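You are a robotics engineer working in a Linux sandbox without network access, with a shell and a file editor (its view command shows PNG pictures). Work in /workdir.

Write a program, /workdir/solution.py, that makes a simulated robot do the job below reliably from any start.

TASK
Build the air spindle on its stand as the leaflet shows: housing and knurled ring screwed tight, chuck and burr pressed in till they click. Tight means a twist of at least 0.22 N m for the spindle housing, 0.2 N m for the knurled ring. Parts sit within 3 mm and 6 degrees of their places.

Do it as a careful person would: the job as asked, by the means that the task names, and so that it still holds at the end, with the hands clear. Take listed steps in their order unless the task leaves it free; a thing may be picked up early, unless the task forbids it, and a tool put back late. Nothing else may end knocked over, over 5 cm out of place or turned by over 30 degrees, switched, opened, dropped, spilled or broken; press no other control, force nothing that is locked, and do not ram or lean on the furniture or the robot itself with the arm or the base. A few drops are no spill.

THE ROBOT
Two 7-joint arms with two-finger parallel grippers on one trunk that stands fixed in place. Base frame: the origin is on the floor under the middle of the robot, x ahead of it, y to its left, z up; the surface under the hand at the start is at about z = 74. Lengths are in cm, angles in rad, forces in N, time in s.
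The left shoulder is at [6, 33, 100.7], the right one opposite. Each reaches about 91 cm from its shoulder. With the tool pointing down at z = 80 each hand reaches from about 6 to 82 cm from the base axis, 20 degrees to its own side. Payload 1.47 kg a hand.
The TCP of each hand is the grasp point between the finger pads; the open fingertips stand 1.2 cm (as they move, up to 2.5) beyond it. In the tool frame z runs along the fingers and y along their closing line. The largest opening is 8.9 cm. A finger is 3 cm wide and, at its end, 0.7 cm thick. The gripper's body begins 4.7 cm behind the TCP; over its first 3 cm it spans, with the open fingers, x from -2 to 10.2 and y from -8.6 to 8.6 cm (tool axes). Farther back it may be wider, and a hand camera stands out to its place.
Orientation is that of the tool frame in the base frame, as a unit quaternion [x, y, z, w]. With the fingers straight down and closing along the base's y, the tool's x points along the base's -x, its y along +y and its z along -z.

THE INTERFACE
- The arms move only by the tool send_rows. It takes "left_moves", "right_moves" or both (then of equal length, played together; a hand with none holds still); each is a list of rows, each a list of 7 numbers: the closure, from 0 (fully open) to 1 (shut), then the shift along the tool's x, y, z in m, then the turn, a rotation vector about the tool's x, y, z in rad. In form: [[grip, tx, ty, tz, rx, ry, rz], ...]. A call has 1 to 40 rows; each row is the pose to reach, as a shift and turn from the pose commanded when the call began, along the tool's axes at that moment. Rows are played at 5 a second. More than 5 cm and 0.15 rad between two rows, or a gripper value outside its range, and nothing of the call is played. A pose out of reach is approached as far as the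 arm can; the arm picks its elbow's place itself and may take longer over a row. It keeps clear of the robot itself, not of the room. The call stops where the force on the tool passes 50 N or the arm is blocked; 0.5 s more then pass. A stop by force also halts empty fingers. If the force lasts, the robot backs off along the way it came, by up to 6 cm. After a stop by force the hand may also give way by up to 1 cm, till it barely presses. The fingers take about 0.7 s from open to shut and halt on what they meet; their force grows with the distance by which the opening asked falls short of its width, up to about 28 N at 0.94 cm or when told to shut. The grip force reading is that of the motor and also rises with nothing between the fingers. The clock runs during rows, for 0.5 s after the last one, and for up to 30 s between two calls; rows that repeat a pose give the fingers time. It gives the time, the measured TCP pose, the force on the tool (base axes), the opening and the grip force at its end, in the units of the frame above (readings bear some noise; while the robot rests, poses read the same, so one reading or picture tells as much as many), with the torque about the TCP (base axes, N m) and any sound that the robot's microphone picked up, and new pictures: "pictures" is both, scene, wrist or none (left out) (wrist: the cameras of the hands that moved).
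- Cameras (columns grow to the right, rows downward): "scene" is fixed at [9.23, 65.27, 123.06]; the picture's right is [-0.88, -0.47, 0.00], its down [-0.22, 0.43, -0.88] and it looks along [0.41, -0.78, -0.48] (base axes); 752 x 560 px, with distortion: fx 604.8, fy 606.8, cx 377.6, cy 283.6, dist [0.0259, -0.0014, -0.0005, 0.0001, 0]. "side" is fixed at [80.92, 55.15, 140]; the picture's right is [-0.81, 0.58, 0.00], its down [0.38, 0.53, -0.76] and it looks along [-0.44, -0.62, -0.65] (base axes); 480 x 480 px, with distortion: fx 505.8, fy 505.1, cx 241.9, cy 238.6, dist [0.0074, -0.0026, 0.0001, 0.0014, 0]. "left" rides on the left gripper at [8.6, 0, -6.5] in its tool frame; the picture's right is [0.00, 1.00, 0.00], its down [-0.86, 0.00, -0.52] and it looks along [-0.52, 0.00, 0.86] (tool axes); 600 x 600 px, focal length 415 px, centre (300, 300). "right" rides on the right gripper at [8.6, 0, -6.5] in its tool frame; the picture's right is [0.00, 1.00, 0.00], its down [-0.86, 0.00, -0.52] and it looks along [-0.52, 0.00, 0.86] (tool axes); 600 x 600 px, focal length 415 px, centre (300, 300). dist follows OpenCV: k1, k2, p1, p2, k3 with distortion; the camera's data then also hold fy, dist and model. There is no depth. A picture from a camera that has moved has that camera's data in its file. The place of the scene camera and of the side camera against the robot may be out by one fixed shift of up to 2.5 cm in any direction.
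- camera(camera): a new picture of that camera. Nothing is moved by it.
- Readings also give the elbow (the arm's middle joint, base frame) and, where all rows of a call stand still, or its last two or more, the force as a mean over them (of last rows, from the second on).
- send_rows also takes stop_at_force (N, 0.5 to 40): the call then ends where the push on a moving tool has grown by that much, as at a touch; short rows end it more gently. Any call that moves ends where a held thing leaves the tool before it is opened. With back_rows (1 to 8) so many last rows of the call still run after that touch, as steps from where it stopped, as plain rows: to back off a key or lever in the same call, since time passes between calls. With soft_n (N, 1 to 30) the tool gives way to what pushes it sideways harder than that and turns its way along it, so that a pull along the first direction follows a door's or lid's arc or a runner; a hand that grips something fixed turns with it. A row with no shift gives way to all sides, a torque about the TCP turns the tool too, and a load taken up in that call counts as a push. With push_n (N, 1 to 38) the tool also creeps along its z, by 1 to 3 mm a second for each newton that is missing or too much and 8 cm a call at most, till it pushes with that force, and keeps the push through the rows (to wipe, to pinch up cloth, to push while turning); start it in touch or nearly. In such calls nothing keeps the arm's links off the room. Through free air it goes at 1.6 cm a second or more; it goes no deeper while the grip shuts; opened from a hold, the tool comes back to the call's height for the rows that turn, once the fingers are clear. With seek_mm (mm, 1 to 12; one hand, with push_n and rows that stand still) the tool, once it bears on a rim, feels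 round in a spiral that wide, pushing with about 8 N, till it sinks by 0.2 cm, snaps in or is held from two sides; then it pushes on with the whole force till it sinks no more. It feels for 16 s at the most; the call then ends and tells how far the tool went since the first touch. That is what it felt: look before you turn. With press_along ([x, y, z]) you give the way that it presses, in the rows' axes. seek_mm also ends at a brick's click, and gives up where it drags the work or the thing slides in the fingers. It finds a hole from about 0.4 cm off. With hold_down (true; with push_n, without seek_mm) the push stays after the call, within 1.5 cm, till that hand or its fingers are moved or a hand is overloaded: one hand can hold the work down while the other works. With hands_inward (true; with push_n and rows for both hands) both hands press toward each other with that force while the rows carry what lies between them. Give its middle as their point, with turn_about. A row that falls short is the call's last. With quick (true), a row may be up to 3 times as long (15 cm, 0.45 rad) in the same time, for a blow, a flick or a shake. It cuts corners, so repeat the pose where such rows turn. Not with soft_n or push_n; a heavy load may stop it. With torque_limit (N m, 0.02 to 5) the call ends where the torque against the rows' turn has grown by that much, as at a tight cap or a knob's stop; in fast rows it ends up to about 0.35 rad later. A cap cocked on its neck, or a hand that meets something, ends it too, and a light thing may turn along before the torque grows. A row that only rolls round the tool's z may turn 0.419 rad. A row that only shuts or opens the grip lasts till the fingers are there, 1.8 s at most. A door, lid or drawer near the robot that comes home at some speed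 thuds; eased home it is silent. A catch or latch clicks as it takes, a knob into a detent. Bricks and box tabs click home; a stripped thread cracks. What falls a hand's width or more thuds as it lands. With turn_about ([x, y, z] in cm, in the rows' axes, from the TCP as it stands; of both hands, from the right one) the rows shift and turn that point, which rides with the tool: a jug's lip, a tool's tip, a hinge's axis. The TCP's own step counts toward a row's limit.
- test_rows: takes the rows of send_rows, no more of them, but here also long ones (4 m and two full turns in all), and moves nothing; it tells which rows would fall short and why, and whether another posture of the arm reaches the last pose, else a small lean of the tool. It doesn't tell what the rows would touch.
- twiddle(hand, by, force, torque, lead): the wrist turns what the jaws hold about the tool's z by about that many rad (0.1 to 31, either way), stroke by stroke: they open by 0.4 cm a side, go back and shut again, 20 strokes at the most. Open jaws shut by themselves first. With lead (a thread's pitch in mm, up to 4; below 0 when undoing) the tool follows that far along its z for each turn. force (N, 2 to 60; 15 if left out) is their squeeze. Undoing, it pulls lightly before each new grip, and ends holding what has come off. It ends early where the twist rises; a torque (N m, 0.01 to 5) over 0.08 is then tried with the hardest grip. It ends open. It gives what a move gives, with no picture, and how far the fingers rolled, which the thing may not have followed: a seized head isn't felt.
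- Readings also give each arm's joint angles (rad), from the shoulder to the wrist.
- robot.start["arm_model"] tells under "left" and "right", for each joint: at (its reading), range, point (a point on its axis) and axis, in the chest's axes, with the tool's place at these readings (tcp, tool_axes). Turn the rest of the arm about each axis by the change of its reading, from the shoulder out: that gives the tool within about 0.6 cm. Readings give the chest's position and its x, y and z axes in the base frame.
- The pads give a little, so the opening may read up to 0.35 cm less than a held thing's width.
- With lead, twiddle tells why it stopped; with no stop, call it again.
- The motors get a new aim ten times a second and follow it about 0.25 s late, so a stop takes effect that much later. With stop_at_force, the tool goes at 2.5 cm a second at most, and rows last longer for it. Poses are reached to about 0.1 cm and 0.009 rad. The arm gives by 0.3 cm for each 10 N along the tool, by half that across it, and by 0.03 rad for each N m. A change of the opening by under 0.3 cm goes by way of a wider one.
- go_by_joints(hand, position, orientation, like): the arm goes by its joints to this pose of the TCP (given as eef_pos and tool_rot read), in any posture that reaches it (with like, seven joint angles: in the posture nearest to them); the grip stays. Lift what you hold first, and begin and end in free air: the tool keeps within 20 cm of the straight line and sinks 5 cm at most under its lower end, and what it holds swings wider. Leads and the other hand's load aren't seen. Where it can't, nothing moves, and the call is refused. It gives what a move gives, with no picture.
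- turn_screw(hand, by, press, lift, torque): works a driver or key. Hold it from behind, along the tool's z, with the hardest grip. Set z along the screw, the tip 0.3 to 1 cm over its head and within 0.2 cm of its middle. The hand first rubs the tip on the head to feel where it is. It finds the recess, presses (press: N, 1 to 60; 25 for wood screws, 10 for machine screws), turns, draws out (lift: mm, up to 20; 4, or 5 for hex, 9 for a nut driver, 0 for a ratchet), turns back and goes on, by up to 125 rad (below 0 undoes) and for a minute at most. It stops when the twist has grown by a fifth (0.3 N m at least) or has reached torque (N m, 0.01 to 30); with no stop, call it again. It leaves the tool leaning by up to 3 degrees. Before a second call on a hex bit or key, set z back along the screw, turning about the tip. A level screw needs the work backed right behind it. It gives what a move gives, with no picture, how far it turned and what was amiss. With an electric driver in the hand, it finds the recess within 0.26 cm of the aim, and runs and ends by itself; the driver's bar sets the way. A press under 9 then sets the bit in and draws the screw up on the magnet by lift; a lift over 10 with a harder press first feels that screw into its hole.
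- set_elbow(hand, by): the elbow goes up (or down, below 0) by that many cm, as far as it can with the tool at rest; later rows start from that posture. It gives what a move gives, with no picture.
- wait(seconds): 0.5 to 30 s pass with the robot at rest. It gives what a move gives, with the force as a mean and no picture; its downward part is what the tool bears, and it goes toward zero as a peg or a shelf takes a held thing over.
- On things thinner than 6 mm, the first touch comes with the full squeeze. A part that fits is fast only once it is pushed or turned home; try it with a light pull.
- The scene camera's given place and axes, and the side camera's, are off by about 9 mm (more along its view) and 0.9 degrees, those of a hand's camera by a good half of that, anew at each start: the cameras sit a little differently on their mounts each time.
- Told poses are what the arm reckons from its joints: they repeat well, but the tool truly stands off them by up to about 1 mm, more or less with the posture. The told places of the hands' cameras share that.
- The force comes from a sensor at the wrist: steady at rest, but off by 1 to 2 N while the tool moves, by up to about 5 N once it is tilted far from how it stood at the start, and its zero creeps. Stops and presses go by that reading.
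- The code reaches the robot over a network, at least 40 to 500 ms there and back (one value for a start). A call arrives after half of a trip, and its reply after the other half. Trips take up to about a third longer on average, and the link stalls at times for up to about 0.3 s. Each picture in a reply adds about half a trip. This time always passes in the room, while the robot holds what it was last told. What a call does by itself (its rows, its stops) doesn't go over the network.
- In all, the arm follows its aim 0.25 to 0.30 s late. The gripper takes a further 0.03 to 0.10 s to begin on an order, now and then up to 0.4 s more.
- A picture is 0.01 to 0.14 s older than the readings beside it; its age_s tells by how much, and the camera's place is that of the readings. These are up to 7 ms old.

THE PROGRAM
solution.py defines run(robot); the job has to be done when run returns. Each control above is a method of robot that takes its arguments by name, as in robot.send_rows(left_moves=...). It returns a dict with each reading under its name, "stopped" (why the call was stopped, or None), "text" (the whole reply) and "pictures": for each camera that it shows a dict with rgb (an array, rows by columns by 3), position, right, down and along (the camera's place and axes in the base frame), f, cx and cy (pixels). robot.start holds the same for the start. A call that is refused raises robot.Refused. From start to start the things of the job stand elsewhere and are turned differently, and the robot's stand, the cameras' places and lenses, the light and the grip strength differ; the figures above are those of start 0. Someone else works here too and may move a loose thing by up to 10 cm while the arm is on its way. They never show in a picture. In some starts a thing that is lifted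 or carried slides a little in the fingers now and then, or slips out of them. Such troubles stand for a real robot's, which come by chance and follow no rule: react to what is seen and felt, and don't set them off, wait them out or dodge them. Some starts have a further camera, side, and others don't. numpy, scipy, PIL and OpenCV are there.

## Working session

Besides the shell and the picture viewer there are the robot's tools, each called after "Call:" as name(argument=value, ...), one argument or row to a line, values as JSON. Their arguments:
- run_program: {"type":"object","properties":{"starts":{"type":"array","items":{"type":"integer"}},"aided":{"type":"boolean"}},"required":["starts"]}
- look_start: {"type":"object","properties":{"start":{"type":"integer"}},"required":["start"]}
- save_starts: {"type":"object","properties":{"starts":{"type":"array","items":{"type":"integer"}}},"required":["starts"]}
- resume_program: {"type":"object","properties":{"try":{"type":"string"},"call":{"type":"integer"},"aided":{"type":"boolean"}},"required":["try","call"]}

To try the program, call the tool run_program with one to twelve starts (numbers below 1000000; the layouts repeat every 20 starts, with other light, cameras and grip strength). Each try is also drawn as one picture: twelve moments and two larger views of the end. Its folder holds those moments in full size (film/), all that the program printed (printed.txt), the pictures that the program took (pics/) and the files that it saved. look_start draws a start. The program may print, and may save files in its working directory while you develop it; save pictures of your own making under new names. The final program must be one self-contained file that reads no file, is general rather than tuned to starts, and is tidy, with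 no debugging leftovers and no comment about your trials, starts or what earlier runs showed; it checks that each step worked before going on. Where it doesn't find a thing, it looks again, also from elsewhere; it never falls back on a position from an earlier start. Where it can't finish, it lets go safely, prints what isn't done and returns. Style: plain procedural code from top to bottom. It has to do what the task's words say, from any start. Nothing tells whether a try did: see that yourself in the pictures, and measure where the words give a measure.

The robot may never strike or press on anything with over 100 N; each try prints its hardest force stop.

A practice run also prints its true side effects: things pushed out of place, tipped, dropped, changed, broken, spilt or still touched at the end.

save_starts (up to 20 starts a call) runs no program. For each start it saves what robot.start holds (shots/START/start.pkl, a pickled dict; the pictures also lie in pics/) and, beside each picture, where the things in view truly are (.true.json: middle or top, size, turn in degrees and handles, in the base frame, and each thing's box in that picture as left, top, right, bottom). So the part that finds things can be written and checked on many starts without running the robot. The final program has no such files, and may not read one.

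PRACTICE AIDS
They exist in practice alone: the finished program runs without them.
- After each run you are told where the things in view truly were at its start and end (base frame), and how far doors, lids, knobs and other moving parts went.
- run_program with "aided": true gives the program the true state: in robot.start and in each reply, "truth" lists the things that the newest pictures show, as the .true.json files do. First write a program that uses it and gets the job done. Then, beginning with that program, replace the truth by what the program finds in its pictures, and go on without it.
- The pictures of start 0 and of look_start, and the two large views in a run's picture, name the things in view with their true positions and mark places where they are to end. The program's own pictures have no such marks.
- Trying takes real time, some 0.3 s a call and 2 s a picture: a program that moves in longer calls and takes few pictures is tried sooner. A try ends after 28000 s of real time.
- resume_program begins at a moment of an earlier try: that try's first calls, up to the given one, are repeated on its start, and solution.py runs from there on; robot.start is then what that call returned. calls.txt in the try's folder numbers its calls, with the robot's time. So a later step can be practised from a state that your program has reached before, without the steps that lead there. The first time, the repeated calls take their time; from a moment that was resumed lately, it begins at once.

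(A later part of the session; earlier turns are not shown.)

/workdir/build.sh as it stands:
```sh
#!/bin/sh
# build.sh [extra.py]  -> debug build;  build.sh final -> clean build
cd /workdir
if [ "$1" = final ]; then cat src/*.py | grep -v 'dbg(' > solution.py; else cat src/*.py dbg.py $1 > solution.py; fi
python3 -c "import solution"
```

```bash
cd /workdir; cat src/80_build.py src/90_run.py; cat dbg.py x_stress.py; cat odd.py lg.sh ov.py
```

```text
# ---------------------------------------------------------------- building parts in

def top_of_work():
    return max(thing["pose"][2, 3] + length_of(thing["kind"]) for thing in fixtures[1:2] + built)


def built_rotor():
    return next(thing for thing in built if thing["kind"] == "rotor")


def open_seats():
    """The poses that the next part can have when it is home."""
    kind, home = STEPS[len(built)][:2]
    middle = at_height(fixtures[0]["pose"], BENCH_Z + home)
    if kind == "piston":
        seats = [middle @ frame(pos=(x, y, 0)) for x, y in PISTON_BORES]
    elif kind == "vane":
        seats = [at_height(built_rotor()["pose"], BENCH_Z + home) @ frame(turn("z", yaw)) @ frame(pos=(VANE_CIRCLE, 0, 0))
                 for yaw in range(0, 360, 90)]
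    elif kind == "rotor":
        # The slots are set so that the wrist on the vanes' side can turn to all four.
        vanes = np.mean([middle_of(thing)[1] for thing in loose + lost if thing["kind"] == "vane"])
        heading = arm_heading("left" if vanes > 0 else "right", frame(DOWN, middle[:3, 3]))
        seats = [frame(turn("z", heading + 45), middle[:3, 3])]
    else:
        seats = [middle]
    return [seat for seat in seats
            if not any(thing["kind"] == kind and norm(thing["pose"][:3, 3] - seat[:3, 3]) < 0.8 for thing in built)]


def nearest_seat(pose):
    return min(open_seats(), key=lambda seat: norm(seat[:2, 3] - pose[:2, 3]))


def plan_setting(hand, load):
    """The pose of the part, just above the work, from which this hand can set it in; None if it cannot."""
    kind, stand = load["kind"], fixtures[0]["pose"][:3, 3]
    points, options = obstacles(stand, 28, fixtures[:3] + built), []
    for seat in open_seats():
        for yaw in range(0, 360, {"vane": 180, "piston": 90, "rotor": 90}.get(kind, 30)):
            above = at_height(seat, top_of_work() + 1.3) @ frame(turn("z", yaw))
            pose = above @ inverse(load["grip"])
            if reachable(hand, pose) and (kind != "vane" or norm(pose[:2, 3] - stand[:2]) > VANE_CIRCLE + 0.75):
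                room = clearance(shifted(pose, z=seat[2, 3] - above[2, 3]), GRIPS[kind][0] + 1, points)
                turning = abs(roll_of(hand, pose) - roll_of(hand, tool[hand]))
                options.append((3 * max(0, 2 - room) ** 2 + turning / 200, above))
    return min(options, key=lambda option: option[0])[1] if options else None


def locate_work(view, newcomers):
    """Bring the stand and what is built on it into line with the picture; the newcomers may hide some of it."""
    showing = [thing for thing in built if thing["kind"] != "vane"][-4:]
    others = fixtures + loose + built + newcomers
    motion, share = correction(fixtures[:2] + showing, [view], (0.5, 0.5, 0, 0, 0, 0), (8, 5, 3, 2), others)
    dbg("  work", motion[:2, 3], "%.2f" % share)
    if len(built) > 6:
        upper = [dict(thing, pose=motion @ thing["pose"]) for thing in showing[-3:]]
        finer, _ = correction(upper, [view], (0.05, 0.05, 0, 0, 0, 0), (3, 2, 2), upper + newcomers)
        dbg("  top", finer[:2, 3], "%.2f" % _)
        motion = finer @ motion
    for thing in fixtures[:3] + built:
        thing["pose"] = motion @ thing["pose"]


def check_work(views, newcomers):
    """Count as lost the parts that have been knocked off the work. Tells whether all are still there."""
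    count = len(built)
    while built and built[-1]["kind"] not in SCREWED + CLICKED + ("piston",):
        top = next(thing for thing in reversed(built) if thing["kind"] != "vane")
        others = [thing for thing in fixtures + loose + built + newcomers if thing is not top]
        outlines = [project(view, seen_outline(top, camera_of(view)[:3, 3], others, 0.12)[:, :3]) for view in views]
        shares = [refine(top, [view], (0.2, 0.2, 0.03, 0, 0, 0), (6, 4, 2), others)["share"]
                  for view, outline in zip(views, outlines) if sample(view["free"], outline, False).sum() > 100]
        if max(shares, default=1) > 0.3:
            break
        dbg("GONE", built[-1]["kind"], "from the work", shares)
        lost.append(built.pop())
    return len(built) == count


def aim(robot, hand):
    """From a picture, the pose of the tool in which the held part would be home."""
    view = look(robot, hand)
    follow_grip(hand, view)
    part = in_hand(hand)
    locate_work(view, [part])
    review(view)
    if not check_work([view], [part]):
        raise Trouble("parts have come off the work")
    if part["kind"] == "vane":
        rotor = built_rotor()
        seen = with_slots(rotor, view, [thing for thing in built if thing is not rotor] + [part])
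        dbg("  slots", seen["pose"][:3, 3] - rotor["pose"][:3, 3], "%.1f %.2f" % (yaw_of(seen["pose"]), seen["share"]))
        offset = seen["pose"][:3, 3] - rotor["pose"][:3, 3]
        rotor["pose"] = frame(seen["pose"][:3, :3], rotor["pose"][:3, 3])
        seat = shifted(nearest_seat(part["pose"]), *offset)
        yaw = 180 * round((yaw_of(part["pose"]) - yaw_of(seat)) / 180)
    else:
        seat = nearest_seat(part["pose"])
        yaw = yaw_of(part["pose"]) - yaw_of(seat)
    return seat @ frame(turn("z", yaw)) @ inverse(held[hand]["grip"])


def lower_in(robot, hand):
    """Lower the held part into its seat, feeling round where it bears on a rim. Tells whether it went in."""
    kind, home, rest, face = STEPS[len(built)]
    for attempt in range(5):
        pose = aim(robot, hand)
        if not attempt and bottom_of(in_hand(hand)) < top_of_work() + 0.4:
            raise Trouble(f"the {kind} has slid down in the fingers")
        level = max(pose[2, 3] + rest - home, pose[2, 3] + BENCH_Z + face - lowest_of(pose, gap_of(hand))[0])
        above = at_height(pose, tool[hand][2, 3] - 0.15)
        way = steps_to(tool[hand], above, 0.3) + [above] + steps_to(above, at_height(pose, level - 0.35), 0.3)
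        dbg("  err", pose[:2, 3] - tool[hand][:2, 3])
        feel(robot, hand, way, 4 if kind == "vane" else 6)
        dbg("TOUCH", kind, "%.2f" % (tool[hand][2, 3] - level), tool[hand][:2, 3] - pose[:2, 3])
        before = np.inf
        while level + 0.13 < tool[hand][2, 3] < before - 0.15 and same_width(hand):
            before = tool[hand][2, 3]
            stay(robot, hand, 2, push_n=6 if kind == "vane" else 10, seek_mm=2 + min(attempt, 2))
            dbg("SEEK", kind, "%.2f" % (tool[hand][2, 3] - level), tool[hand][:2, 3] - pose[:2, 3])
        if not same_width(hand):
            raise Trouble(f"the {kind} has slipped")
        if tool[hand][2, 3] < level + 0.22 + 0.04 * attempt:
            return True
        check(move(robot, hand, shifted(tool[hand], z=0.9), 0.5))
    return False


def screw_tight(robot, hand):
    """Turn the part that rests on its thread till the twist at the wrist shows that it is tight."""
    part = in_hand(hand)
    x, _, z = held[hand]["grip"][:3, 3] - inverse(top_hold(part["kind"]))[:3, 3]
    if abs(x) > 0.12 or abs(z) > 0.2 or held[hand]["grip"][2, 2] > -0.9995:
        release(robot, hand)
        resting = at_height(fixtures[0]["pose"], BENCH_Z + STEPS[len(built)][2])
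        check(move(robot, hand, resting @ top_hold(part["kind"], yaw_of(tool[hand]) - yaw_of(resting)), 0.3))
    held.pop(hand, None)
    for _ in range(5):
        reply = note(robot.twiddle(hand=hand, by=30, force=25, torque=TIGHT, lead=THREAD_PITCH_MM))
        closure[hand] = 1 - gap_of(hand) / OPEN_GAP
        if reply["stopped"]:
            return "torque asked for" in reply["stopped"]
    return False


def press_home(robot, hand):
    """Push on the part till its click has been heard."""
    for force in (14, 24, 34):
        stay(robot, hand, 6, push_n=force)
        if {"snap", "click"} & sounds:
            break
    stay(robot, hand, 5, push_n=1)
    release(robot, hand)
    return bool({"snap", "click"} & sounds)


def seen_in_seat(views, near):
    """The next part as the pictures show it in or over the seat that is near a pose, and whether it is home."""
    kind, others = STEPS[len(built)][0], fixtures + built
    locate_work(views[-1], [dict(kind=kind, pose=nearest_seat(near))])
    home = dict(kind=kind, pose=nearest_seat(near))
    raised = sweep(home, views, grid(0.05, 0.05, np.arange(0.5, 3.0, 0.05)), others)
    low, high = (refine(start, views, (0.06, 0.06, spread, 0, 0, 0), (4, 3, 2)) for start, spread in ((home, 0), (raised, 0.1)))
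    # An empty slot or bore has the outline of its part, so there the colour must decide.
    weight = 0.8 if kind in ("vane", "piston") else 0.5
    for thing in (low, high):
        thing["score"] = thing["share"] * (1 - weight + weight * max(presence(thing, view, others) for view in views))
    dbg("SEEN", kind, ["%.2f/%.2f" % (t["pose"][2, 3] - home["pose"][2, 3], t["score"]) for t in (low, high)])
    if high["score"] > low["score"] + 0.12 and high["pose"][2, 3] > home["pose"][2, 3] + (0.6 if kind == "vane" else 0.35):
        return dict(high, home=False)
    return dict(home, score=max(low["score"], high["score"] - 0.12), home=True)


def inspect(robot, hand, near):
    """Draw the hand back and look at the part that it has left."""
    kind, home = STEPS[len(built)][:2]
    top = max(top_of_work(), BENCH_Z + home + length_of(kind))
    clear = shifted(tool[hand], z=max(2.5, top + 1.5 - lowest_of(tool[hand], gap_of(hand))[0]))
    aside = steps_to(clear, clear @ frame(pos=(-4, 4, -1)), 2.0) if kind == "vane" else []
    check(play(robot, hand, steps_to(tool[hand], clear, 1.2) + [clear] + aside))
    return seen_in_seat([look(robot, hand)], near)


def tamp(robot, hand, pose):
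    """Press with the fingertips on a part that has stuck where the tool let go of it."""
    above = at_height(pose, tool[hand][2, 3] + 1)
    check(move(robot, hand, above, 2.0))
    set_gap(robot, hand, GRIPS[STEPS[len(built)][0]][0] - 1.3)
    feel(robot, hand, steps_to(above, pose, 0.3), 10)


def set_in(robot, hand, above):
    """Carry the held part to the work, set it in, make it fast and check it."""
    kind, _, _, face = STEPS[len(built)]
    park(robot, other_hand(hand))
    travel(robot, hand, above @ inverse(held[hand]["grip"]))
    sounds.clear()
    if not lower_in(robot, hand):
        if kind == "chuck":
            # Its ends look alike, but only one fits the spindle.
            held[hand].update(style="foot", grip=inverse(tool[hand]) @ turned_over(in_hand(hand))["pose"])
        else:
            put_down(robot, hand)
        raise Trouble(f"the {kind} does not go in")
    fast, left_at = False, tool[hand]
    if kind in SCREWED:
        fast = screw_tight(robot, hand)
    elif kind in CLICKED:
        fast = press_home(robot, hand)
    else:
        release(robot, hand)
    seen = inspect(robot, hand, above)
    if face and seen["score"] > LIKELY and not seen["home"]:
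        tamp(robot, hand, left_at)
        seen = inspect(robot, hand, above)
    if fast and seen["home"]:
        built.append(seen)
    elif seen["score"] < LIKELY:
        lost.append(seen)
        raise Trouble(f"the {kind} is not seen in its place")
    elif not take_stock(seen):
        raise Trouble(f"the {kind} is not home")


def take_stock(seen):
    """Count a part that rests in its seat as built if it needs nothing more, else as loose. Tells if it is built."""
    done = seen["home"] and seen["kind"] not in SCREWED + CLICKED
    (built if done else loose).append(seen)
    return done


# ---------------------------------------------------------------- the job

def advance(robot, troubles):
    """Do the next thing that brings the job forward."""
    kind = STEPS[len(built)][0]
    at_hand = any(thing["kind"] == kind for thing in loose)
    wanted = [thing for thing in lost if "sought" not in thing or (thing["kind"] == kind and not at_hand)]
    if not fixtures:
        survey(robot, 3 * (troubles % 3))
    elif held:
        hand, load = next(iter(held.items()))
        style, passed = load["style"] if load["kind"] == kind else None, dict(load, grip=inverse(top_hold(kind)))
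        if style == "top" and (above := plan_setting(hand, load)) is not None:
            set_in(robot, hand, above)
        elif style == "foot" and plan_setting(other_hand(hand), passed) is not None and plan_passing(hand, load)[0] > 0:
            pass_over(robot, hand)
        else:
            put_down(robot, hand)
    elif wanted:
        wanted[0]["sought"] = True
        search(robot, wanted[0])
        lost[:] = [thing for thing in lost if thing is not wanted[0]]
    else:
        pick(robot, kind)


def note_slips(robot):
    """What has left the fingers is lost and gets time to come to rest; what has turned in them is to be put down."""
    for hand in list(held):
        if not holding(hand):
            dbg("DROPPED", held[hand]["kind"], tool[hand][:3, 3])
            lost.append(in_hand(hand))
            del held[hand]
            note(robot.wait(seconds=2))
        elif not same_width(hand):
            dbg("NOTE width changed", held[hand]["width"], gap_of(hand))
            held[hand].update(style="pinch", width=gap_of(hand))


def clear_away(robot):
    """Put down what is still held and take both hands away from the work."""
    for hand in sorted(HANDS, key=lambda hand: abs(tool[hand][1, 3])):
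        try:
            if hand in held:
                put_down(robot, hand)
            park(robot, hand)
        except (Trouble, robot.Refused) as trouble:
            print(f"The {hand} hand could not be cleared away: {trouble}")


def run(robot):
    robot = Spy(robot)  # dbg(
    note(robot.start)
    resume(robot)  # dbg(
    troubles = turns = 0
    while len(built) < len(STEPS) and troubles < 10 and turns < 45 and readings["time_s"] < 6000:
        done = len(built)
        snap(robot, str(robot.n))  # dbg(
        try:
            advance(robot, troubles)
        except (Trouble, robot.Refused) as trouble:
            print(f"Setback at the {STEPS[done][0]}: {trouble}")
            dbg("TROUBLE", trouble)
            troubles += 1
            note(robot.wait(seconds=0.5))
        note_slips(robot)
        turns += 1
        if len(built) > done:
            troubles = turns = 0
            barred.clear()
    clear_away(robot)
    if len(built) < len(STEPS):
        print("Not built in: " + ", ".join(step[0] for step in STEPS[len(built):]))
    else:
        print("The spindle is built.")

# ---- DEBUG
import pickle as _pk, time as _tm, os as _os
LOG=[]
def dbg(*a):
    with open('dbg.txt','a') as f: print('%6.1f'%readings.get('time_s',0),*a,file=f)
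np.set_printoptions(precision=2,suppress=True,linewidth=200)
def state(): return dict(told_mount=told_mount,barred=barred,mount_error=mount_error,bench_tint=bench_tint,fixtures=fixtures,loose=loose,lost=lost,mistaken=mistaken,built=built,closure=closure,held=held)
class Spy:
    def __init__(s,r): s.r=r; s.start=r.start; s.Refused=r.Refused; s.n=0; s.truth=None; s.tried=set(); s.rng=np.random.default_rng(int(abs(sum(r.start["left_eef_pos"])*1e4)))
    def __getattr__(s,k):
        def f(**kw):
            fake=False
            if STRESS and k=='send_rows' and len(kw)==1 and len(held)==1:
                h=next(iter(held)); rows=kw.get(h+'_moves',[])
                if len(rows)>9 and len(built) not in s.tried:
                    s.tried.add(len(built))
                    if s.rng.random()<STRESS.get(held[h]['kind'],STRESS['*']):
                        i=int(s.rng.integers(3,len(rows)-1)); rows=[list(r) for r in (rows+[rows[-1]]*5)[:i+5]]
                        for r in rows[i:i+2]: r[0]=max(0.0,1-(held[h]['width']+0.5)/OPEN_GAP)
                        kw={h+'_moves':rows}; fake=True; dbg('NOTE test drop row',i)
            rep=getattr(s.r,k)(**kw); s.n+=1
            if fake: rep['stopped']=rep['stopped'] or 'test drop'
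            if k=='camera':
                s.truth=rep.get('truth')
                p=dict(rep['pictures'][kw['camera']]); p['rgb']=cv2.imencode('.png',p['rgb'])[1]
                _os.makedirs('st',exist_ok=True); _pk.dump((kw['camera'],readings.get(kw['camera']+'_finger_gap'),p,state(),rep.get('truth')),open('st/%d.pkl'%s.n,'wb')); dbg('   #%d pic'%s.n)
            else:
                h=kw.get('hand') or ('left' if 'left_moves' in kw else 'right')
                ex=[l for l in rep['text'].split('\n') if not l.startswith(('left_','right_','chest','time_s')) and 'joints allow' not in l]
                dbg('   #%d'%s.n,k[:7],h[0],len(kw.get(h+'_moves',[])),{a:b for a,b in kw.items() if 'moves' not in a and a!='hand'} or '',rep.get(h+'_eef_pos'),'F',rep.get(h+'_force'),'Tz',rep.get(h+'_wrist_torque',[0,0,0])[2],'gap',rep.get(h+'_finger_gap'),'q',' '.join('%.1f'%q for q in rep.get(h+'_joint angles',[])),' | '.join(ex).replace('the force on the tool changed by as much as was asked; the commanded pose now lies on the row\'s line, as far along as the tool got','TOUCH'))
            return rep
        return f
def snap(robot,tag):
    _os.makedirs('st',exist_ok=True); _pk.dump(state(),open('st/state_%s.pkl'%tag,'wb')); dbg('   # SNAP',tag,'cpu %.0f'%_tm.process_time())
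def restore(f):
    for k,v in _pk.load(open(f,'rb')).items():
        g=globals()[k]; g.clear(); (g.update if isinstance(g,dict) else g.extend)(v)
RESUME=None; STRESS=None
def resume(robot):
    _pk.dump({k:v for k,v in robot.start.items() if k!='pictures'},open('start.pkl','wb'))
    if RESUME: restore(RESUME)
STRESS={"*":0.3,"piston":0.15,"vane":0.2}
# odd.py run... : only the unusual lines
import sys,re,glob
for d in [x for a in sys.argv[1:] for x in sorted(glob.glob('runs/'+a+('' if '_' in a else '_*')))]:
    print('==',d); last=None
    for l in open(d+'/dbg.txt'):
        w=l.split()
        if len(w)<2: continue
        k=w[1]; show=k in('GONE','FOUND','DROPPED','PUTDOWN','PASS','TROUBLE','SEEK','SLID?','NOTE','SURVEY','SHIFT')
        if k=='PLAN': show=w[w.index('cost')-1]!='top' or float(w[w.index('cost')+1])>3
        if k=='PICK': show=float(w[w.index('score')+1])<.35
        if k=='SEEN':
            v=[tuple(map(float,x)) for x in re.findall(r"(-?[\d.]+)/(-?[\d.]+)",l)]; b=max(v,key=lambda x:x[1]); show=abs(b[0])>.13 or b[1]<.4
        if show:
            s=re.sub(r'\s+',' ',l.strip()).replace('[ ','[').split('; the comm')[0][:125]
            if s.split(' ',1)[1]!=last: print(s)
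            last=s.split(' ',1)[1]
#!/bin/sh
# lg.sh run [from] [to] : compact log
grep -v -e '   #' -e '  work' -e '  top' -e '  err' -e '  inhand' -e '  gap' -e '  slots' runs/$1/dbg.txt | awk -v a=${2:-0} -v b=${3:-99999} '$1>=a && $1<=b' | sed 's/  */ /g; s/; the commanded pose.*//' | cut -c1-130
# ov.py cols size run:n[:x0,y0,x1,y1] ... -> v/a.png, the known things drawn over the picture
from off import *
def load(run,n):
    n=int(n)
    while not os.path.exists(f'runs/{run}/st/{n}.pkl'): n-=1
    h,g,p,st,tr=pic(f'runs/{run}/st/{n}.pkl'); restore(st); v=make_view(h,p,g); tool[h]=v['tool']; readings[h+'_finger_gap']=g; v['truth']=tr; return v
if __name__=='__main__':
    ims=[]; size=int(sys.argv[2])
    for a in sys.argv[3:]:
        run,n,*b=a.split(':'); v=load(run,n); x0,y0,x1,y1=map(int,b[0].split(',')) if b else (0,0,600,600)
        th=[in_hand(v['hand'])] if v['hand'] in held else [dict(kind=STEPS[len(built)][0],pose=open_seats()[0])]
        k=size/(x1-x0); im=overlay(v,th+[t for t in fixtures+loose+built if t['kind']!='leaflet'],k)[int(y0*k):,int(x0*k):][:size,:size].copy(); cv2.putText(im,a,(4,16),0,.5,(0,255,255),1); ims.append(im)
    mont(ims,int(sys.argv[1]),'v/a.png')
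```

```bash
cd /workdir; ./build.sh final; cp -r src /tmp/src_016; for s in 22 24 26 27 36 20 28 37 39; do echo "=== $s"; grep -n -e 'burr' runs/016_start$s/dbg.txt | sed 's/  */ /g' | cut -c1-150 | head -14; done
```

```text
=== 22
598: 888.5 PLAN burr right top cost 0.9 [ 64.53 -15.59 77.45] roll 73 stretch 53.6 gap 2.5
604: 897.9 PICK burr right seen [ 64.56 -15.61 75.1 ] [ 0.04 -0.02 0. ] up 1.00 score 0.69 share 0.76
614: 906.0 DROPPED burr [ 57.69 -12.84 82.6 ]
622: 917.7 FOUND burr [ 64.48 -15.59 77.45] up 1.00 score 0.73 views 2
624: 917.7 PLAN burr right top cost 0.9 [ 64.48 -15.59 77.45] roll 268 stretch 53.6 gap 2.5
629: 922.0 PICK burr right seen [ 64.48 -15.53 75.1 ] [-0.01 0.06 -0. ] up 1.00 score 0.63 share 0.63
638: 932.8 SLID? burr [ 0.09 -0. -0.02] 4.2 deg 0.41>0.64
643: 936.0 TOUCH burr 1.84 [-0. 0.01]
645: 953.4 SEEK burr 1.49 [-0.15 -0.02]
647: 970.3 SEEK burr 1.42 [-0.25 -0.12]
651: 971.4 SLID? burr [ 0.27 0. -0. ] 0.0 deg 0.29>0.29
656: 974.5 TOUCH burr 1.42 [0.11 0.02]
658: 994.6 SEEK burr -0.61 [ 0.51 -0.44]
668:1005.0 SEEN burr ['0.00/0.26', '0.49/0.13']
=== 24
635: 869.6 PLAN burr right top cost 0.7 [ 54.41 -25.53 77.45] roll 171 stretch 41.6 gap 2.5
640: 874.4 PICK burr right seen [ 54.51 -25.55 75.1 ] [ 0.09 -0.02 -0. ] up 1.00 score 0.36 share 0.37
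650: 886.9 DROPPED burr [ 45.43 -5.91 101.79]
659: 894.4 SEEN burr ['-0.00/0.27', '0.51/0.22']
660: 894.4 FOUND burr [ 44.02 -17.09 74.49] up 0.09 score 0.81 views 2
662: 894.4 PLAN burr right foot cost 3.0 [ 44.02 -17.09 74.49] roll 52 stretch 30.9 gap 2.0
667: 907.8 PICK burr right seen [ 43.3 -19.2 74.29] [ 0.06 0.09 -0. ] up 0.09 score 0.45 share 0.74
677: 925.1 SLID? burr [0.18 0. 0.02] -4.6 deg 0.47>0.69
680: 927.3 PASS burr [-0.13 0. -0. ] [-0.03 0.02 0. ] 0.63
696: 946.6 TOUCH burr 1.81 [ 0.13 -0.03]
698: 963.8 SEEK burr 1.54 [ 0.23 -0.14]
700: 980.7 SEEK burr 1.47 [ 0.32 -0.08]
704: 981.7 SLID? burr [-3.81 -0. 2.34] 0.3 deg 0.19>0.52
709: 986.7 TOUCH burr -0.33 [ 0.03 -0.03]
=== 26
755:1010.5 PLAN burr right top cost 0.8 [ 59.56 -20.53 77.44] roll 227 stretch 47.6 gap 2.5
760:1016.0 PICK burr right seen [ 59.58 -20.51 75.1 ] [0.02 0.03 0. ] up 1.00 score 0.39 share 0.39
769:1028.7 SLID? burr [ 0.16 0. -0.08] 4.7 deg 0.66>0.79
774:1031.9 TOUCH burr 1.89 [-0.01 -0.07]
776:1049.3 SEEK burr 1.65 [ 0.05 -0.12]
778:1066.4 SEEK burr 1.60 [ 0.16 -0.04]
782:1067.7 SLID? burr [ 3.69 0. -0.28] -44.6 deg 0.10>0.38
787:1076.7 TOUCH burr -0.30 [-0.08 -0.04]
797:1088.6 SEEN burr ['0.00/0.18', '0.51/0.21']
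798:1088.6 TROUBLE the burr is not seen in its place
807:1094.6 SEEN burr ['-0.00/0.32', '0.50/0.21']
808:1094.6 FOUND burr [47.07 -8.19 74.49] up 0.09 score 0.53 views 2
810:1094.6 PLAN burr right pinch cost 23.1 [47.07 -8.19 74.49] roll 247 stretch 31.6 gap 5.9
815:1120.3 PICK burr right seen [44.85 -7.75 74.29] [ 0.07 -0.03 -0. ] up 0.09 score 0.68 share 0.73
=== 27
791:1039.3 PLAN burr right top cost 0.8 [ 59.35 -25.54 77.44] roll 172 stretch 46.4 gap 2.5
796:1044.4 PICK burr right seen [ 59.49 -25.55 75.1 ] [ 0.14 -0.01 -0. ] up 1.00 score 0.68 share 0.71
805:1055.4 SLID? burr [ 3.55 0.02 -1.09] -14.9 deg 0.13>0.57
810:1063.5 TOUCH burr -0.37 [-0. -0.05]
820:1074.8 SEEN burr ['0.00/0.47', '0.50/0.55']
821:1074.8 TROUBLE the burr is not home
824:1076.6 PLAN burr right top cost 1.0 [50.45 -5.94 96.6 ] roll 179 stretch 50.1 gap 2.5
827:1078.2 GONE burr [50.45 -5.94 96.6 ]
835:1083.8 SEEN burr ['-0.00/0.29', '0.48/0.25']
836:1083.8 FOUND burr [ 44.2 -14.74 74.49] up 0.09 score 0.53 views 2
838:1083.8 PLAN burr right foot cost 3.0 [ 44.2 -14.74 74.49] roll 63 stretch 32.7 gap 2.0
843:1096.1 PICK burr right seen [ 44.15 -17.1 74.29] [ 0.19 -0.04 0. ] up 0.09 score 0.68 share 0.72
853:1110.0 SLID? burr [ 0.31 -0. -0.17] -0.6 deg 0.50>0.78
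856:1112.7 PASS burr [-0.59 0.14 -0.02] [-0.21 0.05 0. ] 0.61
=== 36
918:1602.5 PLAN burr right top cost 1.0 [ 69.51 -20.54 77.44] roll 124 stretch 57.3 gap 2.5
924:1611.3 PICK burr right seen [ 69.53 -20.59 75.1 ] [ 0.03 -0.05 0. ] up 1.00 score 0.71 share 0.81
937:1623.4 TOUCH burr 1.84 [-0.1 0.06]
939:1640.6 SEEK burr 1.37 [-0.03 0.08]
941:1657.4 SEEK burr 1.21 [0.07 0.13]
943:1674.2 SEEK burr 1.12 [-0.01 0.06]
947:1675.1 SLID? burr [2.57 0.01 0.9 ] -44.6 deg 0.18>0.42
952:1681.9 TOUCH burr -0.30 [-0.02 0.05]
962:1692.5 SEEN burr ['-0.00/0.28', '0.50/0.27']
963:1692.5 TROUBLE the burr is not home
966:1693.7 PLAN burr left pinch cost 8.4 [60.56 -0.97 96.6 ] roll 133 stretch 55.9 gap 2.5
971:1702.9 PICK burr left seen [61.12 -1.66 94.26] [ 0.57 -0.69 -0. ] up 1.00 score 0.18 share 0.43
980:1715.6 SEEN burr ['-0.00/0.37', '0.51/0.36']
1011:1835.8 FOUND burr [ 69.47 -15.54 77.45] up 1.00 score 0.39 views 12
=== 20
816:1095.7 PLAN burr right top cost 0.7 [ 54.39 -25.61 77.44] roll 81 stretch 41.5 gap 2.5
823:1106.3 PICK burr right seen [ 54.49 -25.7 75.1 ] [ 0.1 -0.1 0. ] up 1.00 score 0.58 share 0.79
836:1120.8 TOUCH burr 0.04 [-0.03 0.11]
844:1127.3 SEEN burr ['0.00/0.63', '2.44/0.15']
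=== 28
828:1232.5 PLAN burr right top cost 0.9 [ 64.5 -25.65 77.44] roll 248 stretch 51.5 gap 2.5
834:1243.2 PICK burr right seen [ 64.53 -25.64 75.1 ] [ 0.03 0. -0. ] up 1.00 score 0.69 share 0.69
847:1258.5 TOUCH burr 1.80 [0.05 0.01]
849:1261.8 SEEK burr 0.07 [ 0.1 -0.03]
857:1269.4 SEEN burr ['0.00/0.78', '0.49/0.26']
=== 37
886:1189.6 PLAN burr right top cost 0.7 [ 54.35 -20.53 77.45] roll 165 stretch 42.5 gap 2.5
891:1194.0 PICK burr right seen [ 54.45 -20.55 75.1 ] [ 0.1 -0.01 -0. ] up 1.00 score 0.64 share 0.78
901:1202.7 DROPPED burr [ 42.83 -11.66 90.68]
910:1210.3 SEEN burr ['-0.00/0.19', '0.49/0.19']
938:1343.2 FOUND burr [ 40.97 -15.18 74.49] up 0.09 score 0.39 views 12
940:1343.2 PLAN burr right foot cost 2.7 [ 40.97 -15.18 74.49] roll 336 stretch 35.5 gap 2.0
946:1358.9 PICK burr right seen [ 43.22 -15.18 74.29] [-0.09 -0.02 -0. ] up 0.09 score 0.83 share 0.84
958:1377.5 PASS burr [0.1 0.01 0. ] [ 0.15 -0.02 0. ] 0.57
974:1397.3 TOUCH burr 0.01 [ 0.01 -0.16]
982:1403.6 SEEN burr ['0.00/0.64', '2.12/0.26']
=== 39
1107:1348.2 PLAN burr right top cost 0.7 [ 54.54 -25.68 77.45] roll 262 stretch 41.7 gap 2.5
1113:1356.5 PICK burr right seen [ 54.45 -25.53 75.1 ] [-0.09 0.15 -0. ] up 1.00 score 0.81 share 0.81
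1126:1370.0 TOUCH burr 0.06 [ 0.03 -0. ]
1134:1376.1 SEEN burr ['0.00/0.84', '2.00/0.21']
```

```bash
cd /workdir; sed -n '760,798p' runs/016_start26/dbg.txt | sed 's/  */ /g; s/ q [-0-9. ]*/ /' | cut -c1-330; echo; sed -n '636,670p' runs/016_start22/dbg.txt | sed 's/  */ /g; s/ q [-0-9. ]*/ /' | cut -c1-330
```

```text
1016.0 PICK burr right seen [ 59.58 -20.51 75.1 ] [0.02 0.03 0. ] up 1.00 score 0.39 share 0.39
1016.0 #415 send_ro r 4 {'stop_at_force': 5} [59.55, -20.53, 79.93] F [-0.1, 0.0, 0.8] Tz 0.0 gap 2.52 
1019.3 #416 send_ro r 1 [59.57, -20.6, 79.92] F [-0.1, -0.2, 0.6] Tz 0.01 gap 1.08 
1021.0 #417 pic
1021.0 gap 1.08 grip [ 0.03 -0.04 4.82] -> [-0.12 -0.01 4.82] 0.43
1021.0 # SNAP 417 cpu 61
1021.0 #418 send_ro r 27 [50.48, -0.78, 101.78] F [-0.2, -0.2, 0.4] Tz 0.01 gap 1.08 
1028.7 #419 pic
1028.7 inhand [ 0. -0.01 -0. ] 0.66, moved 0.79
1028.7 SLID? burr [ 0.16 0. -0.08] 4.7 deg 0.66>0.79
1028.7 work [-0. -0.01] 0.68
1028.7 top [0. 0.] 0.57
1028.7 err [ 0.04 -0.05]
1028.7 #420 send_ro r 12 {'stop_at_force': 6} [50.51, -0.84, 100.89] F [-0.8, 0.0, 0.6] Tz 0.02 gap 1.08 stopped in row 8 (right hand): TOUCH
1031.9 TOUCH burr 1.89 [-0.01 -0.07]
1031.9 #421 send_ro r 2 {'push_n': 10, 'seek_mm': 2} [50.57, -0.89, 100.65] F [1.2, 1.1, 8.2] Tz 0.01 gap 1.04 the right tool went since the first touch: [0.03, -0.06, -0.22]
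1049.3 SEEK burr 1.65 [ 0.05 -0.12]
1049.3 #422 send_ro r 2 {'push_n': 10, 'seek_mm': 2} [50.68, -0.81, 100.6] F [-0.1, 1.0, 8.5] Tz 0.02 gap 1.0 the right tool went since the first touch: [0.12, 0.1, -0.06]
1066.4 SEEK burr 1.60 [ 0.16 -0.04]
1066.4 #423 send_ro r 2 [50.62, -0.93, 100.88] F [-0.3, -0.6, 0.3] Tz 0.01 gap 1.0 
1067.7 #424 pic
1067.7 inhand [-0.09 -0. -0. ] 0.10, moved 0.38
1067.7 SLID? burr [ 3.69 0. -0.28] -44.6 deg 0.10>0.38
1067.7 work [0. 0.] 0.62
1067.7 top [0.01 0. ] 0.48
1067.7 err [-0.08 -4.2 ]
1067.7 #425 send_ro r 34 {'stop_at_force': 6} [50.46, -5.11, 95.59] F [-0.1, 0.2, 0.6] Tz -0.01 gap 1.0 
1076.7 TOUCH burr -0.30 [-0.08 -0.04]
1076.7 #426 send_ro r 6 {'push_n': 14} [50.63, -4.37, 94.51] F [-2.9, -7.7, 7.7] Tz 0.1 gap 1.04 
1078.7 #427 send_ro r 6 {'push_n': 24} [50.78, -4.27, 94.51] F [-7.9, -14.8, 18.5] Tz 0.26 gap 1.04 
1080.8 #428 send_ro r 6 {'push_n': 34} [50.83, -4.17, 94.54] F [-10.9, -21.4, 26.2] Tz 0.35 gap 1.04 
1082.8 #429 send_ro r 5 {'push_n': 1} [50.47, -4.3, 94.48] F [-0.1, -0.2, 1.1] Tz -0.02 gap 1.04 
1084.7 #430 send_ro r 1 [50.47, -4.3, 94.48] F [-0.3, -0.1, 0.6] Tz -0.02 gap 1.8 heard: thud
1086.0 #431 send_ro r 9 [50.49, -4.34, 103.43] F [0.0, -0.3, 0.3] Tz 0.0 gap 1.8 
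1088.6 #432 pic
1088.6 work [-0.01 -0.02] 0.85
1088.6 top [0. 0.] 0.80
1088.6 SEEN burr ['0.00/0.18', '0.51/0.21']
1088.6 TROUBLE the burr is not seen in its place

 932.8 #349 pic
 932.8 inhand [ 0.03 0.01 -0. ] 0.41, moved 0.64
 932.8 SLID? burr [ 0.09 -0. -0.02] 4.2 deg 0.41>0.64
 932.8 work [0.02 0.12] 0.64
 932.8 top [-0.03 0.04] 0.56
 932.8 err [0.04 0.31]
 932.8 #350 send_ro r 13 {'stop_at_force': 6} [55.39, 4.17, 100.84] F [0.1, 0.6, 0.7] Tz -0.01 gap 1.07 stopped in row 9 (right hand): TOUCH
 936.0 TOUCH burr 1.84 [-0. 0.01]
 936.0 #351 send_ro r 2 {'push_n': 10, 'seek_mm': 2} [55.24, 4.14, 100.49] F [-1.1, 0.7, 7.8] Tz 0.0 gap 1.05 the right tool went since the first touch: [-0.12, -0.03, -0.35]
 953.4 SEEK burr 1.49 [-0.15 -0.02]
 953.4 #352 send_ro r 2 {'push_n': 10, 'seek_mm': 2} [55.14, 4.04, 100.42] F [1.0, 2.5, 7.4] Tz 0.02 gap 1.0 the right tool went since the first touch: [-0.15, -0.09, -0.05]
 970.3 SEEK burr 1.42 [-0.25 -0.12]
 970.3 #353 send_ro r 2 [55.06, 3.9, 100.71] F [0.4, 0.7, -0.4] Tz 0.0 gap 1.0 
 971.4 #354 pic
 971.4 inhand [ 0.27 0. -0. ] 0.29, moved 0.29
 971.4 SLID? burr [ 0.27 0. -0. ] 0.0 deg 0.29>0.29
 971.4 work [ 0.06 -0. ] 0.61
 971.4 top [-0.04 0.03] 0.50
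 971.4 err [0.48 0.02]
 971.4 #355 send_ro r 10 {'stop_at_force': 6} [55.66, 3.97, 100.44] F [1.0, 0.6, 0.2] Tz -0.01 gap 1.0 stopped in row 7 (right hand): TOUCH
 974.5 TOUCH burr 1.42 [0.11 0.02]
 974.5 #356 send_ro r 2 {'push_n': 10, 'seek_mm': 3} [56.06, 3.51, 98.41] F [1.7, 2.7, 7.2] Tz -0.02 gap 1.0 the right tool went since the first touch: [0.18, -0.25, 0.0]
 994.6 SEEK burr -0.61 [ 0.51 -0.44]
 994.6 #357 send_ro r 6 {'push_n': 14} [56.15, 3.56, 98.37] F [1.5, 3.0, 14.1] Tz -0.04 gap 1.0 
 996.6 #358 send_ro r 6 {'push_n': 24} [56.21, 3.58, 98.32] F [0.0, 2.3, 23.6] Tz -0.03 gap 1.0 
 998.5 #359 send_ro r 6 {'push_n': 34} [56.21, 3.59, 98.32] F [-3.1, -1.0, 34.1] Tz -0.03 gap 1.0 
1000.4 #360 send_ro r 5 {'push_n': 1} [56.08, 3.38, 98.39] F [1.1, 1.7, 2.9] Tz -0.02 gap 1.0 
1002.1 #361 send_ro r 1 [56.04, 3.29, 98.33] F [0.1, 0.9, 0.2] Tz -0.01 gap 1.8 heard: thud
1003.2 #362 send_ro r 5 [56.04, 3.3, 103.06] F [0.1, 0.7, 0.0] Tz 0.01 gap 1.8 
1005.0 #363 pic
1005.0 work [-0.01 -0.01] 0.64
1005.0 top [-0.01 0.02] 0.57
1005.0 SEEN burr ['0.00/0.26', '0.49/0.13']
1005.0 TROUBLE the burr is not home
1005.0 #364 wait r 0 {'seconds': 0.5} [56.05, 3.3, 103.05] F [-0.1, 0.5, 0.1] Tz 0.01 gap 1.8 
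```

```bash
cd /workdir; rm -f v/a.png; python3 ov.py 3 480 016_start26:417:200,130,400,330 016_start26:419:200,130,400,330 016_start26:424:200,130,400,330 016_start22:349:200,130,400,330 016_start22:354:200,130,400,330 016_start27:440:200,130,400,330; sed -n '796,812p' runs/016_start27/dbg.txt | sed 's/  */ /g; s/ q [-0-9. ]*/ /' | cut -c1-200
```

```text
1044.4 PICK burr right seen [ 59.49 -25.55 75.1 ] [ 0.14 -0.01 -0. ] up 1.00 score 0.68 share 0.71
1044.4 #439 send_ro r 4 {'stop_at_force': 5} [59.54, -25.62, 79.91] F [-0.3, -0.1, 0.4] Tz -0.01 gap 2.56 stops so far: 1, the hardest at 50 N
1046.9 #440 send_ro r 1 [59.54, -25.62, 79.9] F [-0.4, -0.4, 0.5] Tz -0.01 gap 1.12 stops so far: 1, the hardest at 50 N
1048.1 #441 pic
1048.1 gap 1.12 grip [-0.06 -0.04 4.81] -> [-0.11 0. 4.81] 0.48
1048.1 # SNAP 441 cpu 90
1048.1 #442 send_ro r 27 [50.46, -5.88, 101.74] F [-0.4, -0.2, 0.0] Tz -0.01 gap 1.04 stops so far: 1, the hardest at 50 N
1055.4 #443 pic
1055.4 inhand [-0.18 -0. -0. ] 0.13, moved 0.57
1055.4 SLID? burr [ 3.55 0.02 -1.09] -14.9 deg 0.13>0.57
1055.4 work [0. 0.02] 0.70
1055.4 top [0.01 0. ] 0.59
1055.4 err [-3.21 -1.93]
1055.4 #444 send_ro r 31 {'stop_at_force': 6} [47.23, -7.82, 96.67] F [-0.4, -0.3, 0.0] Tz -0.01 gap 1.04 stops so far: 1, the hardest at 50 N
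1063.5 TOUCH burr -0.37 [-0. -0.05]
1063.5 #445 send_ro r 6 {'push_n': 14} [47.93, -7.44, 94.41] F [-7.3, -5.0, 13.2] Tz 0.01 gap 1.04 stops so far: 1, the hardest at 50 N
1065.5 #446 send_ro r 6 {'push_n': 24} [47.95, -7.41, 94.39] F [-13.0, -8.5, 20.4] Tz -0.01 gap 1.04 stops so far: 1, the hardest at 50 N
```

View /workdir/v/a.png

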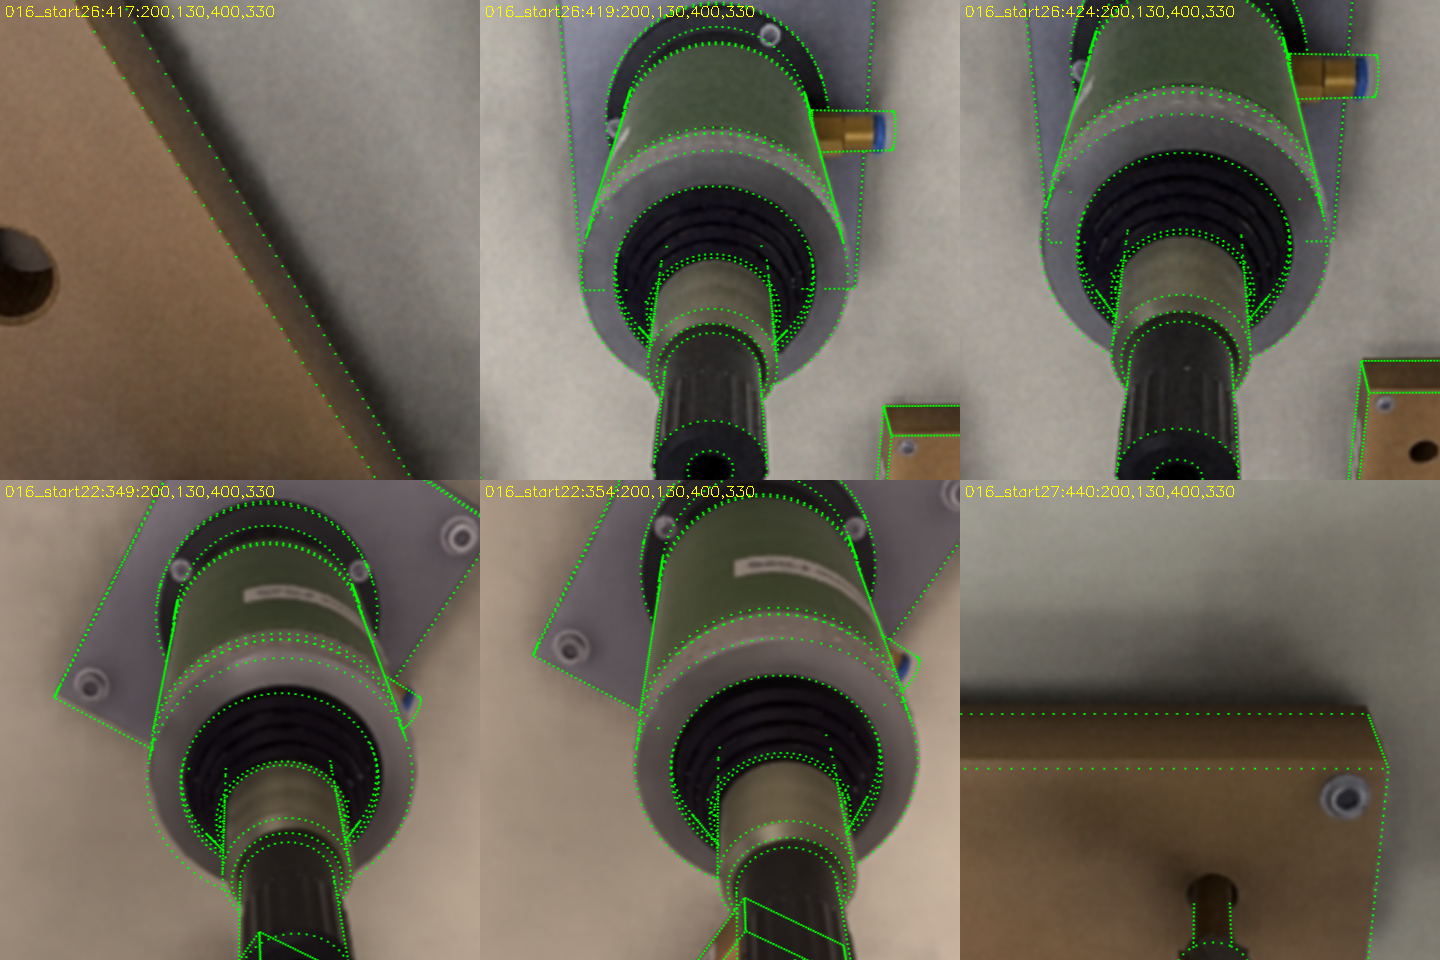

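```bash
cd /workdir; rm -f v/a.png; B=170,290,430,550; python3 ov.py 4 400 016_start26:417:$B 016_start26:419:$B 016_start26:424:$B 016_start22:349:$B 016_start22:354:$B 016_start27:441:$B 016_start27:443:$B 016_start28:9999:$B; grep -n -A14 'PICK burr' runs/016_start28/dbg.txt runs/016_start36/dbg.txt runs/016_start20/dbg.txt| grep -e pic -e inhand -e gap\ .*grip | sed 's/  */ /g' | cut -c1-140
```

```text
runs/016_start28/dbg.txt-837-1247.6 #468 pic
runs/016_start28/dbg.txt-838-1247.6 gap 1.12 grip [0.03 0.04 4.73] -> [-0.03 -0. 4.73] 0.46
runs/016_start28/dbg.txt-841-1255.0 #470 pic
runs/016_start28/dbg.txt-842-1255.0 inhand [ 0.01 0.01 -0. ] 0.78, moved 0.78
runs/016_start36/dbg.txt-927-1614.3 #546 pic
runs/016_start36/dbg.txt-928-1614.3 gap 1.08 grip [-0.03 -0.02 4.81] -> [-0.08 -0.01 4.81] 0.53
runs/016_start36/dbg.txt-931-1621.0 #548 pic
runs/016_start36/dbg.txt-932-1621.0 inhand [ 0. -0.01 -0. ] 0.69, moved 0.69
runs/016_start36/dbg.txt-975-1713.9 #570 pic
runs/016_start36/dbg.txt-977-1715.6 #572 pic
runs/016_start36/dbg.txt-982-1722.1 #574 pic
runs/016_start36/dbg.txt-985-1735.6 #577 pic
runs/016_start36/dbg.txt-1023-1854.7 #610 pic
runs/016_start36/dbg.txt-1025-1856.4 #612 pic
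runs/016_start36/dbg.txt-1031-1866.7 #615 pic
runs/016_start36/dbg.txt-1033-1868.3 #617 pic
runs/016_start36/dbg.txt-1037-1872.9 #620 pic
runs/016_start36/dbg.txt-1038-1872.9 gap 0.6 grip [0.48 0.02 2.26] -> [ 0.43 -0.01 2.26] 0.40
runs/016_start36/dbg.txt-1042-1885.0 #623 pic
runs/016_start36/dbg.txt-1043-1885.0 inhand [0.26 0. 0. ] 0.59, moved 0.81
runs/016_start36/dbg.txt-1046-1887.2 #625 pic
runs/016_start20/dbg.txt-826-1109.8 #472 pic
runs/016_start20/dbg.txt-827-1109.8 gap 1.05 grip [-0.07 0.01 4.8 ] -> [-0.12 0. 4.8 ] 0.51
runs/016_start20/dbg.txt-830-1117.0 #474 pic
runs/016_start20/dbg.txt-831-1117.0 inhand [0.02 0. 0. ] 0.75, moved 0.75
```

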